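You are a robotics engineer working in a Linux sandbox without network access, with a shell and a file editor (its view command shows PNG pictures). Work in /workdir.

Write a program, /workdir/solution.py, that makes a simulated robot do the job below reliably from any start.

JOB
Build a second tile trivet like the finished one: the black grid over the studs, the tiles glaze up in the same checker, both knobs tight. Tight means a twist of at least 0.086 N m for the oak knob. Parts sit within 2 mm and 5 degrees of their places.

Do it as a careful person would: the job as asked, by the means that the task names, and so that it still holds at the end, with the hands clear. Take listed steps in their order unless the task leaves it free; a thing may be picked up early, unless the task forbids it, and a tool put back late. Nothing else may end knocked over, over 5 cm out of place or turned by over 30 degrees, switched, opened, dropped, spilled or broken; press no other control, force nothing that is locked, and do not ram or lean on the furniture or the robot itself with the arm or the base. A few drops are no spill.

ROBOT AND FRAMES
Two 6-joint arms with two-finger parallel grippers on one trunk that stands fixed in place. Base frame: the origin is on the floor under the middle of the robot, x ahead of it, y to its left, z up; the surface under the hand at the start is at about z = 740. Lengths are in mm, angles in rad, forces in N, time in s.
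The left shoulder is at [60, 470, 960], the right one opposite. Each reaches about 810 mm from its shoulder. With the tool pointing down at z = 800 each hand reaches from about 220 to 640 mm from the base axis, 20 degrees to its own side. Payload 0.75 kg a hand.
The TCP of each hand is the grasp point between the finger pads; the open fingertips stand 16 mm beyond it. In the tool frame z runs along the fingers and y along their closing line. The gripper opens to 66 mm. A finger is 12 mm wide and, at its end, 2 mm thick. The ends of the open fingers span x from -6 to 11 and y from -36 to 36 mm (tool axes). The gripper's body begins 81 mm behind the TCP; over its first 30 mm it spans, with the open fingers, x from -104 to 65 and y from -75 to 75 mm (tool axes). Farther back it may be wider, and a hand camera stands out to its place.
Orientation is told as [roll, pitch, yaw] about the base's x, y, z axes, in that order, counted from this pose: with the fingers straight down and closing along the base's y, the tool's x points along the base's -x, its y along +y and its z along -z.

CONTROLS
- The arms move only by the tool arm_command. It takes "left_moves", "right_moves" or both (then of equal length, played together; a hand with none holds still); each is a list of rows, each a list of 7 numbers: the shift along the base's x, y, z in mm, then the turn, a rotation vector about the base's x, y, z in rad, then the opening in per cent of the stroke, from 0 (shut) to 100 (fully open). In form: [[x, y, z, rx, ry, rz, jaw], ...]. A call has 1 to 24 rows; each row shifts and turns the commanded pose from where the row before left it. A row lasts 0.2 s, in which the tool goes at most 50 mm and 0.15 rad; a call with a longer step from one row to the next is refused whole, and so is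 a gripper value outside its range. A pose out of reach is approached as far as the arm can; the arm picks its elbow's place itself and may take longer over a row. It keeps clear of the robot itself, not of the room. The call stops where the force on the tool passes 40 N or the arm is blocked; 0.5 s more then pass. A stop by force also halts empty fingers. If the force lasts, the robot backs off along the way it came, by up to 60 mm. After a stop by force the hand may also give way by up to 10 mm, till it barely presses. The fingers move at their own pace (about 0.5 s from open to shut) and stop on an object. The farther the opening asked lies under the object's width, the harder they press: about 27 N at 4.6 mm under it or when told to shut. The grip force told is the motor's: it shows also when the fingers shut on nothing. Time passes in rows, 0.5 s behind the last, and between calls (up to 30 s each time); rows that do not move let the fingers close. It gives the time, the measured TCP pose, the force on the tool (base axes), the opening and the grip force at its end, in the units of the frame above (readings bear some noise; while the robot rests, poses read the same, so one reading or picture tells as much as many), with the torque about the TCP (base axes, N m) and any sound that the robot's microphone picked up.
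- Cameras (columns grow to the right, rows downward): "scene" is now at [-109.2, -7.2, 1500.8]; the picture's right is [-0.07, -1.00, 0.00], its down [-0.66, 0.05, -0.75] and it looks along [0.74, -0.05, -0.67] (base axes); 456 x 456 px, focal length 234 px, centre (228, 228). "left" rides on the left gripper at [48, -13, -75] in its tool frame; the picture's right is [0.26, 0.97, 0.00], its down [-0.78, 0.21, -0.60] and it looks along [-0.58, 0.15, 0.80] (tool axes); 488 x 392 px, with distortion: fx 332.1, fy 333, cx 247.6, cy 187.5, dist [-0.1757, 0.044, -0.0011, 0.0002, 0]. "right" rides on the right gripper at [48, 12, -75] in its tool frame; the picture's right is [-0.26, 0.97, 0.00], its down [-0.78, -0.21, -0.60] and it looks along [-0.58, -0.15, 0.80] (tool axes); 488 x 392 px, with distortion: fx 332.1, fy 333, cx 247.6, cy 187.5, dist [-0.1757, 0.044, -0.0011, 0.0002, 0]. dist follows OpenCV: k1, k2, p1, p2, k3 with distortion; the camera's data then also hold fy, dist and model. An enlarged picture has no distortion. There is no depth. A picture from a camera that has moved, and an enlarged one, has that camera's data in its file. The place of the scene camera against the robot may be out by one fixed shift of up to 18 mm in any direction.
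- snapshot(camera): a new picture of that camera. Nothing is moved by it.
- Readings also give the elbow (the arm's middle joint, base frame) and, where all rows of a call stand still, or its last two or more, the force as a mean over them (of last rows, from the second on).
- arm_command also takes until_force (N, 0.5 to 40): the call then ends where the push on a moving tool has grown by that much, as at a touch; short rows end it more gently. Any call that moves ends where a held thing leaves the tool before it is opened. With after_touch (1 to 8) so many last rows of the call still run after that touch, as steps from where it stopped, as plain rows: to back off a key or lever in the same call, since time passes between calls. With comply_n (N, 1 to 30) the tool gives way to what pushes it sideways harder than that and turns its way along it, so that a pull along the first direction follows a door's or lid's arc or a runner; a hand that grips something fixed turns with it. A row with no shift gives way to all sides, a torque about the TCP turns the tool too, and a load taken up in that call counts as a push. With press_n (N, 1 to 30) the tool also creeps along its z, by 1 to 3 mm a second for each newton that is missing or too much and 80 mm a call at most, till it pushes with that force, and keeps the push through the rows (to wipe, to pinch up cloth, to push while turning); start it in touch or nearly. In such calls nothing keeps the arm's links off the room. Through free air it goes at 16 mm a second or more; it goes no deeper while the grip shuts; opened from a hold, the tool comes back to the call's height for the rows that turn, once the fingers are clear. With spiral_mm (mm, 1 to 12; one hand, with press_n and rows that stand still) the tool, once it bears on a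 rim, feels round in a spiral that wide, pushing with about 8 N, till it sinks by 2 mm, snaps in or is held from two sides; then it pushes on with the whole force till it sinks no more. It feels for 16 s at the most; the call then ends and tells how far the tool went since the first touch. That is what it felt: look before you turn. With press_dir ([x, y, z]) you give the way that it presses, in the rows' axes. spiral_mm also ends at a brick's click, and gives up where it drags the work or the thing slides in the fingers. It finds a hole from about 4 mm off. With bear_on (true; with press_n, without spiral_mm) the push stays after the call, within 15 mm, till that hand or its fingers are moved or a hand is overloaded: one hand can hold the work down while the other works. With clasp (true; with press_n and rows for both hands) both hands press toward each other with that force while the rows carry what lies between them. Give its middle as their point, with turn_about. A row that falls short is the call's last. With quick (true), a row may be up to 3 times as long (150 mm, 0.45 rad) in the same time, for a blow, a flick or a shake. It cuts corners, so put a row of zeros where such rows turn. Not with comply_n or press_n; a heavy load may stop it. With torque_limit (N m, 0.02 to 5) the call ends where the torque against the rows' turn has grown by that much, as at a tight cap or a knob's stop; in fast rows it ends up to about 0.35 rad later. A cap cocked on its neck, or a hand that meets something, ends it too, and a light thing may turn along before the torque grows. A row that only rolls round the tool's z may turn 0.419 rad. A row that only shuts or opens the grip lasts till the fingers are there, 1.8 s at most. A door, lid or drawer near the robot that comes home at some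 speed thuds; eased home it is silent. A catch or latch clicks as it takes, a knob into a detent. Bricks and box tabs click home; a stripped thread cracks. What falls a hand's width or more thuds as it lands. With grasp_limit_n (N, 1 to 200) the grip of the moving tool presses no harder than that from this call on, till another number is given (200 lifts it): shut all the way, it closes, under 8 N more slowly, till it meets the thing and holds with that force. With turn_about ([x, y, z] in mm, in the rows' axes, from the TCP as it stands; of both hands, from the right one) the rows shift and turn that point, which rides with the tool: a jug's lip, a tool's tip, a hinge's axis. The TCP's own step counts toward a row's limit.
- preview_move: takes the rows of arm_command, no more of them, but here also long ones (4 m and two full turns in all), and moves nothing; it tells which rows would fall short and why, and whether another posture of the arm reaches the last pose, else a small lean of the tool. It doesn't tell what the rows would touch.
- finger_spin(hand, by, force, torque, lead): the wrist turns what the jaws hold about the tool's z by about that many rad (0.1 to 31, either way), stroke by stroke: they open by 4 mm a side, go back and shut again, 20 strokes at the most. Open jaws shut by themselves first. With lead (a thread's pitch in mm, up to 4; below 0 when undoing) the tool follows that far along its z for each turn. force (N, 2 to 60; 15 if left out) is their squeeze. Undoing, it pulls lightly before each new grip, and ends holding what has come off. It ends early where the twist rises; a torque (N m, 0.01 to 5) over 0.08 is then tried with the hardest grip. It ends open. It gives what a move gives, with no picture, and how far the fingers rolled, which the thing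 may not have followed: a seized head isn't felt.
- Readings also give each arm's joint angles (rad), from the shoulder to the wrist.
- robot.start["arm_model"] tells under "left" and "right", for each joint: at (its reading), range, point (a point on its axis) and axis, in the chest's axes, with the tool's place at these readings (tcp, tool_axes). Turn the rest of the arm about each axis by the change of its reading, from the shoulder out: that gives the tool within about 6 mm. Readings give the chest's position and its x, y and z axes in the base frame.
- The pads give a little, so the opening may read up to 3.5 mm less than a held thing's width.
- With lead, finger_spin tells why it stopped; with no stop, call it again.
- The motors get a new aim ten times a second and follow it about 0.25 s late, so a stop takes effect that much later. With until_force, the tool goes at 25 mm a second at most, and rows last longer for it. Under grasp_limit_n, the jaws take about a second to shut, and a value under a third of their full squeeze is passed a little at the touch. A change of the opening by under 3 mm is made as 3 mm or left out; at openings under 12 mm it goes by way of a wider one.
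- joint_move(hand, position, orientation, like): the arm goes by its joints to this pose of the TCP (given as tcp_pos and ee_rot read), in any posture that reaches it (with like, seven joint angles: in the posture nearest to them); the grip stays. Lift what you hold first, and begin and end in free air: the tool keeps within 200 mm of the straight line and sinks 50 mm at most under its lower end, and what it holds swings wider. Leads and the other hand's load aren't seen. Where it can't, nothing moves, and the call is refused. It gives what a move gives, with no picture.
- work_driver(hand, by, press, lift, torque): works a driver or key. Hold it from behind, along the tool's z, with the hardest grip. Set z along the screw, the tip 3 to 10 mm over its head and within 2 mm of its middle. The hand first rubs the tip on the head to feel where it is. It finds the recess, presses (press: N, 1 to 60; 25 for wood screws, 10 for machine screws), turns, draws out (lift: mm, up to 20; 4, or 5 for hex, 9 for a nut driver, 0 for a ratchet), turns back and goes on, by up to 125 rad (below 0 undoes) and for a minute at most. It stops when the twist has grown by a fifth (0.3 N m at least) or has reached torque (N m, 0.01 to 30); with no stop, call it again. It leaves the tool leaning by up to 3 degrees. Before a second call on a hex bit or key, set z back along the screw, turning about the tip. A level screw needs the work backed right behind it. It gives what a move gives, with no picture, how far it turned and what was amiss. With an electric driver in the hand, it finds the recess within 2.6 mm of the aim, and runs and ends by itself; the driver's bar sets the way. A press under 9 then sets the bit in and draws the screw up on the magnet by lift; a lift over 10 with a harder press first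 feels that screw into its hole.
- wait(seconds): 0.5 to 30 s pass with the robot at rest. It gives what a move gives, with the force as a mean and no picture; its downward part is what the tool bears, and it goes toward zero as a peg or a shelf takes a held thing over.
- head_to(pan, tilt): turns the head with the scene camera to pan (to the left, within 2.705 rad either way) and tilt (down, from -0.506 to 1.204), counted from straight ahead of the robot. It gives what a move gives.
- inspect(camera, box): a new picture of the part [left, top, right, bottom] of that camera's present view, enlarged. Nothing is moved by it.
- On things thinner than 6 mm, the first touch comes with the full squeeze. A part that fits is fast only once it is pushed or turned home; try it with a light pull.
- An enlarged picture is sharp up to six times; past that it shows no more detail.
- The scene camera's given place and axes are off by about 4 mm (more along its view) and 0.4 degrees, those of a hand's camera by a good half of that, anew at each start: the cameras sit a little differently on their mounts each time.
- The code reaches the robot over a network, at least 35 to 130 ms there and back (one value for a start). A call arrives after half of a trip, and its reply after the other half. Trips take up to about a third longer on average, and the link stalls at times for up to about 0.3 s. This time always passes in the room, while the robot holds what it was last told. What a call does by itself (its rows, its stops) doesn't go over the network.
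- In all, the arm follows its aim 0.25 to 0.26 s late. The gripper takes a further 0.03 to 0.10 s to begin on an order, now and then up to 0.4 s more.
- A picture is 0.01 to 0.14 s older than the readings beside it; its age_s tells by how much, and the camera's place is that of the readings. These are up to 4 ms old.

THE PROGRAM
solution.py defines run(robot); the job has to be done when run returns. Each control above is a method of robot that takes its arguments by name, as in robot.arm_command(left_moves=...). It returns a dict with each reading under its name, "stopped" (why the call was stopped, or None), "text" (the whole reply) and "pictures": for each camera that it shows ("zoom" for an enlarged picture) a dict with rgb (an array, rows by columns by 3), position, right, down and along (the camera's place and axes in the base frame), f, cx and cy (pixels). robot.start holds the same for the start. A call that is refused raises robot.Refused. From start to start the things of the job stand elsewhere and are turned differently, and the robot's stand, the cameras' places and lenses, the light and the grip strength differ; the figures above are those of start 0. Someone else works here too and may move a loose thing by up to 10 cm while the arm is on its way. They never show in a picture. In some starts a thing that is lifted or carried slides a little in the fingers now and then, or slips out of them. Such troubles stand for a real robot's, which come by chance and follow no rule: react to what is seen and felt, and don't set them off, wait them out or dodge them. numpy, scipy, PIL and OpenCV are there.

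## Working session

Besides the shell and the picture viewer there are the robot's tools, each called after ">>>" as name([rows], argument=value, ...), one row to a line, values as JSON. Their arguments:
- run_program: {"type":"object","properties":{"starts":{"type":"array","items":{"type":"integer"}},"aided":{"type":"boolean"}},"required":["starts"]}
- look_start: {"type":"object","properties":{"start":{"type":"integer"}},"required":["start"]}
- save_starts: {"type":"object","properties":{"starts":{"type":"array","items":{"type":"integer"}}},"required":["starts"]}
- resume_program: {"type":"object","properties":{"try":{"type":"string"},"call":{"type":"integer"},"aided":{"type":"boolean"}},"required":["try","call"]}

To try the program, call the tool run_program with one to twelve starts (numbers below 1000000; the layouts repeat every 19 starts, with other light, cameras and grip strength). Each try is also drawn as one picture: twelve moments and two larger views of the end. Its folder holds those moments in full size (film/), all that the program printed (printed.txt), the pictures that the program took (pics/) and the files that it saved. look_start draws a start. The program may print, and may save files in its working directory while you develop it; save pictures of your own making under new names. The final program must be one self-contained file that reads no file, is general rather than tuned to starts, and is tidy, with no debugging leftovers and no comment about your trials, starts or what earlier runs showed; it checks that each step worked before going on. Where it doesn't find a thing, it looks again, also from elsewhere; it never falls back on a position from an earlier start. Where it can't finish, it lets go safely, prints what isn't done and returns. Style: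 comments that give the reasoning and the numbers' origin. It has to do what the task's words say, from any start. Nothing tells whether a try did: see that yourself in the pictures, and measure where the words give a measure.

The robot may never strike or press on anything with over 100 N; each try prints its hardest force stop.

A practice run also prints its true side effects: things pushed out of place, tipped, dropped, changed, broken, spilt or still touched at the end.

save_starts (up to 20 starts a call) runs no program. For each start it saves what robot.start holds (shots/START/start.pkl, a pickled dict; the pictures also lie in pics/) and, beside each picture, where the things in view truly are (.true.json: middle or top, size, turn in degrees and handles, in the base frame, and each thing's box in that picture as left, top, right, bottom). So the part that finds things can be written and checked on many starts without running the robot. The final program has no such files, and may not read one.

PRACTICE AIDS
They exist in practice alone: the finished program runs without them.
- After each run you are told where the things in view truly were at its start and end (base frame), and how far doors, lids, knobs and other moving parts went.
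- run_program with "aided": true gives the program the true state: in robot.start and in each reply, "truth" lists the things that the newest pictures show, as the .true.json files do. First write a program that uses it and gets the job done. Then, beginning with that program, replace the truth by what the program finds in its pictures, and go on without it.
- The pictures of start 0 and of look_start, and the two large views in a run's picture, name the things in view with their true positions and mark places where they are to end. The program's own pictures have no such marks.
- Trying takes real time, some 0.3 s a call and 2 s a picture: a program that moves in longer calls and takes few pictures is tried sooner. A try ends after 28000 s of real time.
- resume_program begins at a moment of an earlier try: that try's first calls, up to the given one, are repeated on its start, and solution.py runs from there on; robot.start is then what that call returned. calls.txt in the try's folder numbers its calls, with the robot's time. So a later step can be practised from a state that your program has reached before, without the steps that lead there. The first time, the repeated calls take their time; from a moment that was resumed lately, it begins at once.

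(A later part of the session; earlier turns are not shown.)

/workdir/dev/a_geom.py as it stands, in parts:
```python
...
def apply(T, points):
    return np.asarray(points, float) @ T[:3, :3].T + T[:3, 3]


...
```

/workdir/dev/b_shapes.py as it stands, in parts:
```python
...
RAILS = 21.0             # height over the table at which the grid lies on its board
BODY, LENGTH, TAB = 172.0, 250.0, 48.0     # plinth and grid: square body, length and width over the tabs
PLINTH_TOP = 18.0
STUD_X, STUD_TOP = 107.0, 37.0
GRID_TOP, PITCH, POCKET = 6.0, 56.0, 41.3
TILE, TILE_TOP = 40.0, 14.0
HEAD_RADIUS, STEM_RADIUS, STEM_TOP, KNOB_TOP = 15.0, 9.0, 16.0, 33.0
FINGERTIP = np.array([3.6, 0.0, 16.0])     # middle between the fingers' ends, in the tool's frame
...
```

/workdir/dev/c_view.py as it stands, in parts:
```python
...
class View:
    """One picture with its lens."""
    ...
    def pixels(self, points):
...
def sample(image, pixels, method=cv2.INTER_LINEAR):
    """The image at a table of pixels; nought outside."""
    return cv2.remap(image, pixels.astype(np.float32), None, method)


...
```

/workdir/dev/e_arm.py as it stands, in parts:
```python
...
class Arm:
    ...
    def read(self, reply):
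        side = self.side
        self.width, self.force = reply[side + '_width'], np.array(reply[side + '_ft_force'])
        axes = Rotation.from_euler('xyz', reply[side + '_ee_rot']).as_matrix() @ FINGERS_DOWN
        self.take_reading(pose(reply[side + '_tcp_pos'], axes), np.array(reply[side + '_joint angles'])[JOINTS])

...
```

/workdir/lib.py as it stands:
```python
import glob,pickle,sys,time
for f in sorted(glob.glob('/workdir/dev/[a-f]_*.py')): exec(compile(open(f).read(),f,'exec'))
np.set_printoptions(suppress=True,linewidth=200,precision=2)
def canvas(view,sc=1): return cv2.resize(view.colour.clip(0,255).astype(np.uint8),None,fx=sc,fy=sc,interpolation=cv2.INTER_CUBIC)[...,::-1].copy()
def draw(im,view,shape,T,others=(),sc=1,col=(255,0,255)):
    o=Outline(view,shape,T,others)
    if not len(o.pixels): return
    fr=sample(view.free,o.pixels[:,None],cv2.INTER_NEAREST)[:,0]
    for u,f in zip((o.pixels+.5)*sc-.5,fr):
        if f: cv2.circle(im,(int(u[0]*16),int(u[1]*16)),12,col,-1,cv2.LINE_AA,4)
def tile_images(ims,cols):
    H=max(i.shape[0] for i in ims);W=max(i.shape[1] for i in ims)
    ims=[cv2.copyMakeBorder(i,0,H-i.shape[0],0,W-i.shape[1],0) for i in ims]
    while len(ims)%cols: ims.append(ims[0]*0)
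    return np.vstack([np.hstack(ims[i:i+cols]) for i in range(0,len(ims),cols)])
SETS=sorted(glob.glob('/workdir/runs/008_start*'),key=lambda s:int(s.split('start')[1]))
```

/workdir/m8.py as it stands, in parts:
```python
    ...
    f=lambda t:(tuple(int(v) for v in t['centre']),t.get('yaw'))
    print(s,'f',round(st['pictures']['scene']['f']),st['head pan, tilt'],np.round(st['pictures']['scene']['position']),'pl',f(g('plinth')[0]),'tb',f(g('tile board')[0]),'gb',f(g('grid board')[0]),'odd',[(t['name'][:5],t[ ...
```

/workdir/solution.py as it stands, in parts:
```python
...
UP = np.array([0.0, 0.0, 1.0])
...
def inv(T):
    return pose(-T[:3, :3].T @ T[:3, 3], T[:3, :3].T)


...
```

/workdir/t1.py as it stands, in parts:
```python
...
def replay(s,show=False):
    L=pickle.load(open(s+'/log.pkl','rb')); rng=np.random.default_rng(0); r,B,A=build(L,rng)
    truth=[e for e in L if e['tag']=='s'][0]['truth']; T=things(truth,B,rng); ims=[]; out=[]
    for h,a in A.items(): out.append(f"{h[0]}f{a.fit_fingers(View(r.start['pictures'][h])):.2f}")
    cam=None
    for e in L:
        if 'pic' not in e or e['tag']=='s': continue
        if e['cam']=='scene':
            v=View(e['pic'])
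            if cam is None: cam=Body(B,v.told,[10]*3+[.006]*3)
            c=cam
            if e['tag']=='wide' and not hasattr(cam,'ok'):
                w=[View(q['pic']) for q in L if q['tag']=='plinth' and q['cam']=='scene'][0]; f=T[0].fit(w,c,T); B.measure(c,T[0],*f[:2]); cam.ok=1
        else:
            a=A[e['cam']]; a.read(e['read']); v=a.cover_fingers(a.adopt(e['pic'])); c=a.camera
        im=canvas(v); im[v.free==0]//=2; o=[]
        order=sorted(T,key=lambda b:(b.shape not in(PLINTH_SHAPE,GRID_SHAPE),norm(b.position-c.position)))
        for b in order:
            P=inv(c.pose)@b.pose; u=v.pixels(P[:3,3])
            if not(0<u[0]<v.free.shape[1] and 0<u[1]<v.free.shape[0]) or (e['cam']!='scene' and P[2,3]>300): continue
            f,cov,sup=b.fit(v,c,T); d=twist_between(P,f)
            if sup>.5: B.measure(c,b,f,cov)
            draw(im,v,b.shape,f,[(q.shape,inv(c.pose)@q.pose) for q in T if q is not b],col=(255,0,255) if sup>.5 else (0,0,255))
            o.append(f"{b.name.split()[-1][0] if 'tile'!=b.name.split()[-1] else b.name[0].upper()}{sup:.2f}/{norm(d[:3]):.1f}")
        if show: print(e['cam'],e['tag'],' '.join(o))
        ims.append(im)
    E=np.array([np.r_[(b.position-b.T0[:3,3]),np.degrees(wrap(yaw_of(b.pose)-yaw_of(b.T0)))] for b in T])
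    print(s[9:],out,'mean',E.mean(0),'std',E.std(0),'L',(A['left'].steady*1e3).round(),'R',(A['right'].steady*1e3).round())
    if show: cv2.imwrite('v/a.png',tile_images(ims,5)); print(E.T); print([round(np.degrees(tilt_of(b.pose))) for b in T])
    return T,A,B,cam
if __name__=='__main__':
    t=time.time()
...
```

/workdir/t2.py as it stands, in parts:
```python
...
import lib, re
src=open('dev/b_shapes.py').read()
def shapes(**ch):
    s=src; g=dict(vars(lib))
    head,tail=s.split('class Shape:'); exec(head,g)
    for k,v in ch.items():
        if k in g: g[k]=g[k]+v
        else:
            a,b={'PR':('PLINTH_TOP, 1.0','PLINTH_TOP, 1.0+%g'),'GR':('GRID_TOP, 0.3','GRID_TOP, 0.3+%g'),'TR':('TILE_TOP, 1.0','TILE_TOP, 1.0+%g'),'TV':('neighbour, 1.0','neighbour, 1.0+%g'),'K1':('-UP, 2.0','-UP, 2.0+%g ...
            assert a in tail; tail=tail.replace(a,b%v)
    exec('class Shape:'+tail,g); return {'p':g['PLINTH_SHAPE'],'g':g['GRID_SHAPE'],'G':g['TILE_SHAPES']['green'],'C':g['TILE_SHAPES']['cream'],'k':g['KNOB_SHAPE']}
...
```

View /workdir/v/a.png

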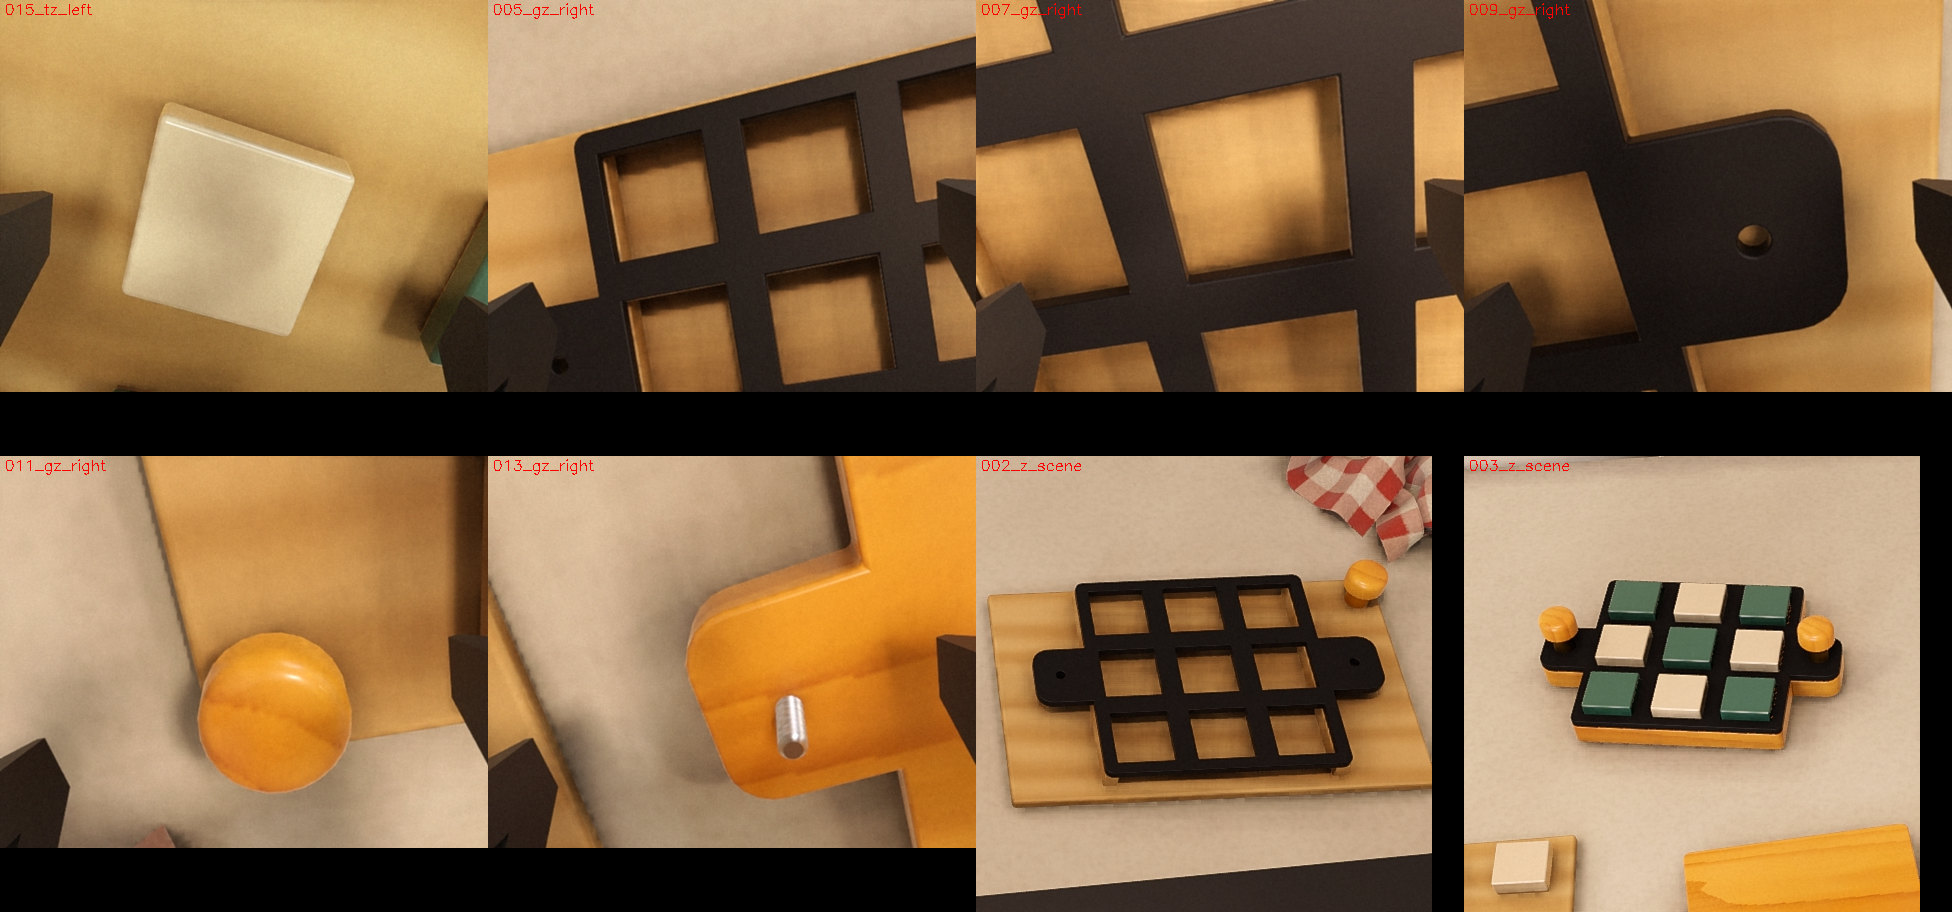

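```bash
cd /workdir && python3 - <<'E'
s=open('dev/b_shapes.py').read()
s=s.replace('172.0, 250.0, 48.0','171.5, 250.5, 47.8').replace('PLINTH_TOP = 18.0','PLINTH_TOP = 19.8').replace('6.0, 56.0, 41.3','5.8, 56.1, 41.3').replace('TILE, TILE_TOP = 40.0, 14.0','TILE, TILE_TOP = 39.6, 13.6').replace('15.0, 9.0, 16.0, 33.0','14.8, 8.8, 16.3, 32.6')
s=s.replace('PLINTH_TOP, 1.0','PLINTH_TOP, 2.0').replace('TILE_TOP, 1.0','TILE_TOP, 0.5').replace('neighbour, 1.0','neighbour, 0.8').replace('-UP, 2.0','-UP, 1.5').replace('UP, 4.0','UP, 5.5')
open('dev/b_shapes.py','w').write(s)
s=open('t2.py').read()
s=s.replace('PLINTH_TOP, 1.0','PLINTH_TOP, 2.0').replace('TILE_TOP, 1.0','TILE_TOP, 0.5').replace('neighbour, 1.0','neighbour, 0.8').replace('-UP, 2.0','-UP, 1.5').replace('UP, 4.0','UP, 5.5')
open('t2.py','w').write(s)
E
python3 t2.py; python3 t1.py | cut -c1-110
```

```text
p.BODY 171.35±0.07 | p.LENGTH 251.07±0.13 | p.TAB 47.78±0.09 | p.PLINTH_TOP 20.05±0.22 | p.PR 1.42±0.20 | g.BODY 171.54±0.08 | g.LENGTH 251.04±0.16 | g.TAB 47.88±0.11 | g.GRID_TOP 5.56±0.08 | g.PITCH 56.14±0.02 | g.POCKET 41.36±0.05 | G.TILE 39.28±0.04 | G.TILE_TOP 13.16±0.06 | G.TR 0.45±0.08 | G.TV 0.03±0.09 | C.TILE 39.41±0.04 | C.TILE_TOP 12.90±0.06 | C.TR -0.25±0.08 | C.TV 0.11±0.08 | k.HEAD_RADIUS 14.73±0.02 | k.STEM_RADIUS 8.73±0.05 | k.STEM_TOP 16.14±0.35 | k.KNOB_TOP 31.95±0.25 | k.K1 0.16±0.49 | k.K2 0.08±0.38 | b.scene 0.03±0.01 | b.hand 0.08±0.02
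runs/008_start0 ['lf0.98', 'rf0.81'] mean [1.09 0.04 0.11 0.32] std [0.81 1.36 0.48 0.19] L [-3. -1.  0. 14.  
runs/008_start2 ['lf1.00', 'rf0.83'] mean [ 3.46  1.11 -0.03 -0.1 ] std [1.84 1.03 0.49 0.34] L [-13.  -5.   4
runs/008_start3 ['lf1.00', 'rf0.86'] mean [2.94 0.51 0.09 0.54] std [0.76 1.5  0.43 0.34] L [-14. -26.  24.  6
runs/008_start5 ['lf1.00', 'rf0.93'] mean [1.59 0.68 0.06 0.  ] std [1.91 2.64 0.37 0.42] L [ 12. -13.  22. -2
runs/008_start6 ['lf0.98', 'rf0.62'] mean [-0.71  0.25 -0.28  0.3 ] std [1.26 1.76 1.42 0.41] L [-7. -3.  6. 1
runs/008_start7 ['lf0.99', 'rf0.87'] mean [-0.21  2.    0.16  0.15] std [0.61 0.72 0.49 0.49] L [  2.   2.  -9
runs/008_start9 ['lf1.00', 'rf0.92'] mean [-3.05  2.8   0.07  0.32] std [1.75 1.2  0.43 0.33] L [-13.  10. -21
runs/008_start10 ['lf1.00', 'rf0.86'] mean [-0.5   1.09  0.01 -0.02] std [1.51 1.2  0.46 0.55] L [ 17.  11. -1
runs/008_start14 ['lf1.00', 'rf0.79'] mean [-1.62  1.04 -0.07  0.27] std [0.97 0.65 0.55 0.29] L [-15.   7. -1
runs/008_start15 ['lf1.00', 'rf0.89'] mean [ 0.51 -0.65  0.08  0.13] std [1.2  0.86 0.37 0.27] L [ -9. -16.  2
runs/008_start17 ['lf1.00', 'rf0.74'] mean [ 1.32 -0.39  0.05  0.43] std [2.2  0.84 0.28 0.47] L [-5. -5.  3. 
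runs/008_start56 ['lf0.96', 'rf0.80'] mean [ 0.23  0.08  0.05 -0.03] std [2.5  1.71 0.32 0.16] L [ 11.   3.  -
16.417759895324707
```

```bash
cd /workdir && python3 - <<'E'
s=open('dev/b_shapes.py').read()
s=s.replace('171.5, 250.5, 47.8','171.5, 251.0, 47.8').replace('PLINTH_TOP = 19.8','PLINTH_TOP = 20.0').replace('5.8, 56.1, 41.3','5.7, 56.1, 41.3').replace('39.6, 13.6','39.5, 13.4').replace('14.8, 8.8, 16.3, 32.6','14.8, 8.8, 16.2, 32.3').replace('PLINTH_TOP, 2.0','PLINTH_TOP, 1.5').replace('neighbour, 0.8','neighbour, 0.6')
open('dev/b_shapes.py','w').write(s)
E
cat > t3.py <<'E'
from t1 import *
def mosaic(L):
    P=[e['pic'] for e in L if e['tag']=='wide']; cx=max(p['cx'] for p in P); cy=max(p['cy'] for p in P)
    W=int(round(cx-min(p['cx'] for p in P)))+456; H=int(round(cy-min(p['cy'] for p in P)))+456; im=np.full((H,W,3),60,np.uint8)
    for p in P: a,b=int(round(cx-p['cx'])),int(round(cy-p['cy'])); im[b:b+456,a:a+456]=p['rgb']
    return dict(P[0],rgb=im,cx=cx,cy=cy)
if __name__=='__main__':
  ims=[]; D=[]
  for s in SETS:
    T,A,B,cam=replay(s); L=pickle.load(open(s+'/log.pkl','rb')); p=mosaic(L); v=View(p); truth=[e for e in L if e['tag']=='s'][0]['truth']
    D.append((s,p,truth,cam.pose))
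    X,Y=np.meshgrid(np.arange(900,170,-2.),np.arange(640,-720,-2.),indexing='ij'); u=v.pixels(apply(inv(cam.pose),np.stack([X,Y,0*X+740],-1)))
    o=sample(v.log,u); band=o[(X>320)&(X<700)&(abs(Y)<500)]; white=np.median(band[band[:,2]>np.percentile(band[:,2],55)],0)
    ims.append(sample(v.colour,u).astype(np.uint8)[...,::-1]); out=[]
    def col(P): return np.median(sample(v.log,v.pixels(apply(inv(cam.pose),P))[:,None])[:,0],0)-white
    sq=np.array([(x,y,0) for x in(-8,0,8) for y in(-8,0,8)])
    g=lambda n:[b for b in T if n in b.name]; tb=[t for t in truth if t['name']=='tile board'][0]
    for n,c in (('pl',[col(apply(g('plinth')[0].pose,sq*8+[0,0,20]))]),('knob',[col(apply(b.pose,sq+[0,0,30])) for b in g('knob')]),('board',[col(sq*[12,0,0]+[tb['centre'][0],tb['centre'][1]+37,749])]),('grid',[col(apply(g('grid')[0].pose,sq*[7,0,0]+[0,28,6]))]),('green',[col(apply(b.pose,sq+[0,0,14])) for b in g('green')]),('cream',[col(apply(b.pose,sq+[0,0,14])) for b in g('cream')])):
        c=np.mean(c,0); out.append(f'{n} {c[0]-c[2]:.2f} {c[1]-c[0]:.2f} {c[1]:.2f}')
    print('##',(np.exp(white)-10).round(),' | '.join(out))
  cv2.imwrite('v/a.png',tile_images(ims,3)); pickle.dump(D,open('mosaics.pkl','wb'))
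E
python3 t3.py | grep '##'
```

```text
## [201. 177. 150.] pl 1.24 -0.26 -0.17 | knob 1.10 -0.25 -0.16 | board 0.47 -0.14 -0.17 | grid -0.02 -0.06 -1.78 | green -0.31 0.42 -0.54 | cream 0.04 -0.01 0.10Traceback (most recent call last):
  File "/workdir/t3.py", line 17, in <module>
    g=lambda n:[b for b in T if n in b.name]; tb=[t for t in truth if t['name']=='tile board'][0]
                                                 ~~~~~~~~~~~~~~~~~~~~~~~~~~~~~~~~~~~~~~~~~~~~~^^^
IndexError: list index out of range
```

View /workdir/v/a.png

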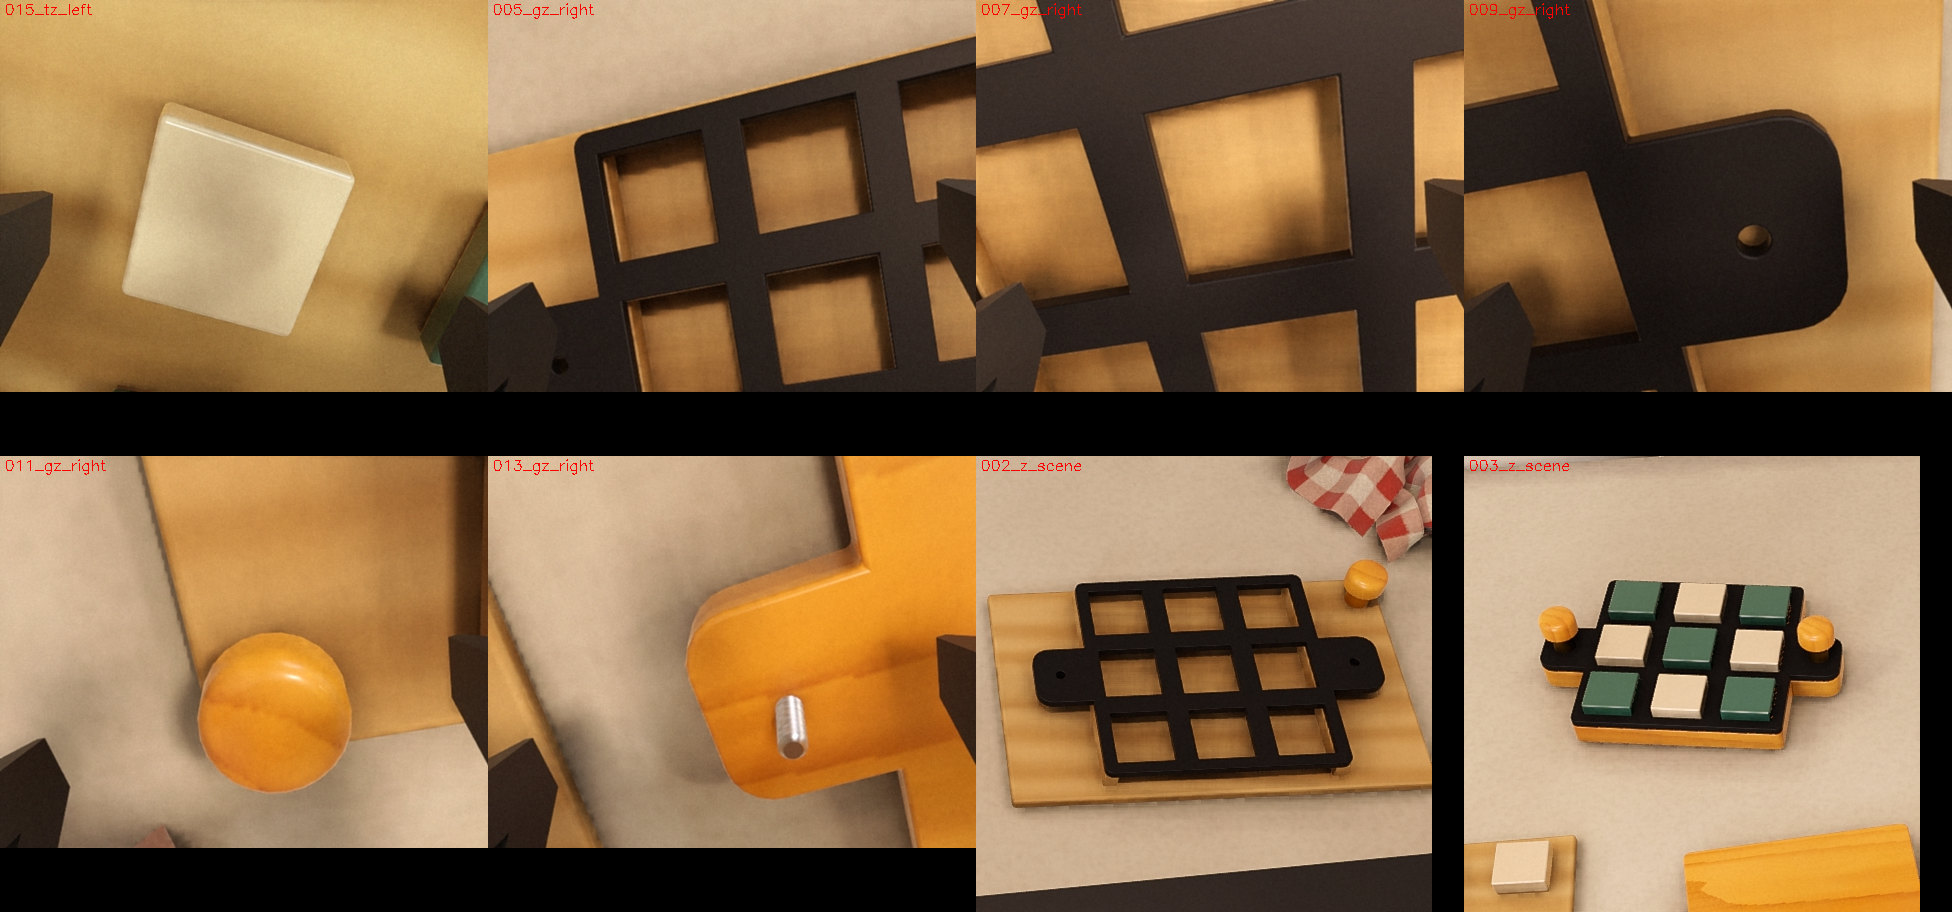

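```bash
cd /workdir && sed -i "s/tb=\[t for t in truth if t\['name'\]=='tile board'\]\[0\]/tb=[t for e in L for t in (e.get('truth') or []) if t['name']=='tile board']; tb=tb[0] if tb else {'centre':np.median([b.position for b in T if b.name[-4:]=='tile'],0)}/" t3.py && python3 t3.py | grep '##' && python3 -c "
import cv2; im=cv2.imread('v/a.png'); cv2.imwrite('v/a.png',cv2.resize(im,None,fx=.75,fy=.75,interpolation=cv2.INTER_AREA))"
```

```text
## [201. 177. 150.] pl 1.24 -0.26 -0.17 | knob 1.10 -0.25 -0.16 | board 0.47 -0.14 -0.17 | grid -0.02 -0.06 -1.78 | green -0.31 0.42 -0.54 | cream 0.04 -0.01 0.10
## [179. 166. 137.] pl 1.33 -0.28 -0.17 | knob 1.14 -0.29 -0.26 | board 0.50 -0.14 -0.14 | grid -0.05 -0.05 -1.91 | green -0.33 0.46 -0.58 | cream 0.03 -0.00 0.13
## [185. 164. 134.] pl 1.31 -0.27 -0.18 | knob 1.08 -0.27 -0.25 | board 0.47 -0.14 -0.13 | grid -0.05 -0.05 -1.82 | green -0.26 0.39 -0.54 | cream 0.05 -0.01 0.07
## [220. 192. 161.] pl 1.31 -0.26 -0.17 | knob 1.12 -0.26 -0.18 | board 0.46 -0.13 -0.12 | grid -0.03 -0.07 -1.83 | green -0.28 0.40 -0.54 | cream 0.06 -0.01 0.08
## [218. 203. 169.] pl 1.33 -0.24 -0.14 | knob 1.11 -0.25 -0.17 | board 0.52 -0.15 -0.15 | grid 0.01 -0.05 -1.77 | green -0.26 0.38 -0.53 | cream 0.08 -0.02 0.07
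## [190. 166. 137.] pl 1.34 -0.26 -0.14 | knob 1.16 -0.27 -0.17 | board 0.50 -0.13 -0.13 | grid -0.02 -0.05 -1.85 | green -0.31 0.40 -0.55 | cream 0.09 -0.02 0.08
## [197. 175. 144.] pl 1.32 -0.26 -0.15 | knob 1.14 -0.27 -0.16 | board 0.50 -0.14 -0.15 | grid -0.02 -0.04 -1.77 | green -0.29 0.38 -0.53 | cream 0.09 -0.02 0.08
## [206. 183. 153.] pl 1.24 -0.25 -0.14 | knob 1.15 -0.27 -0.15 | board 0.51 -0.14 -0.22 | grid -0.06 -0.06 -1.80 | green -0.31 0.40 -0.60 | cream 0.10 -0.02 0.05
## [196. 171. 140.] pl 1.31 -0.27 -0.17 | knob 1.14 -0.27 -0.17 | board 0.51 -0.15 -0.19 | grid 0.02 -0.08 -1.85 | green -0.28 0.40 -0.52 | cream 0.09 -0.02 0.07
## [151. 137. 113.] pl 1.27 -0.25 -0.16 | knob 1.11 -0.26 -0.18 | board 0.53 -0.16 -0.21 | grid -0.05 -0.03 -1.85 | green -0.27 0.41 -0.57 | cream 0.06 -0.02 0.07
## [205. 187. 159.] pl 1.23 -0.25 -0.16 | knob 1.19 -0.32 -0.32 | board 0.47 -0.14 -0.16 | grid -0.02 -0.04 -1.82 | green -0.28 0.40 -0.54 | cream 0.05 -0.01 0.09
## [195. 172. 142.] pl 1.35 -0.28 -0.19 | knob 1.36 -0.30 -0.38 | board 0.49 -0.14 -0.13 | grid -0.01 -0.03 -1.82 | green -0.28 0.40 -0.54 | cream 0.08 -0.02 0.09
```

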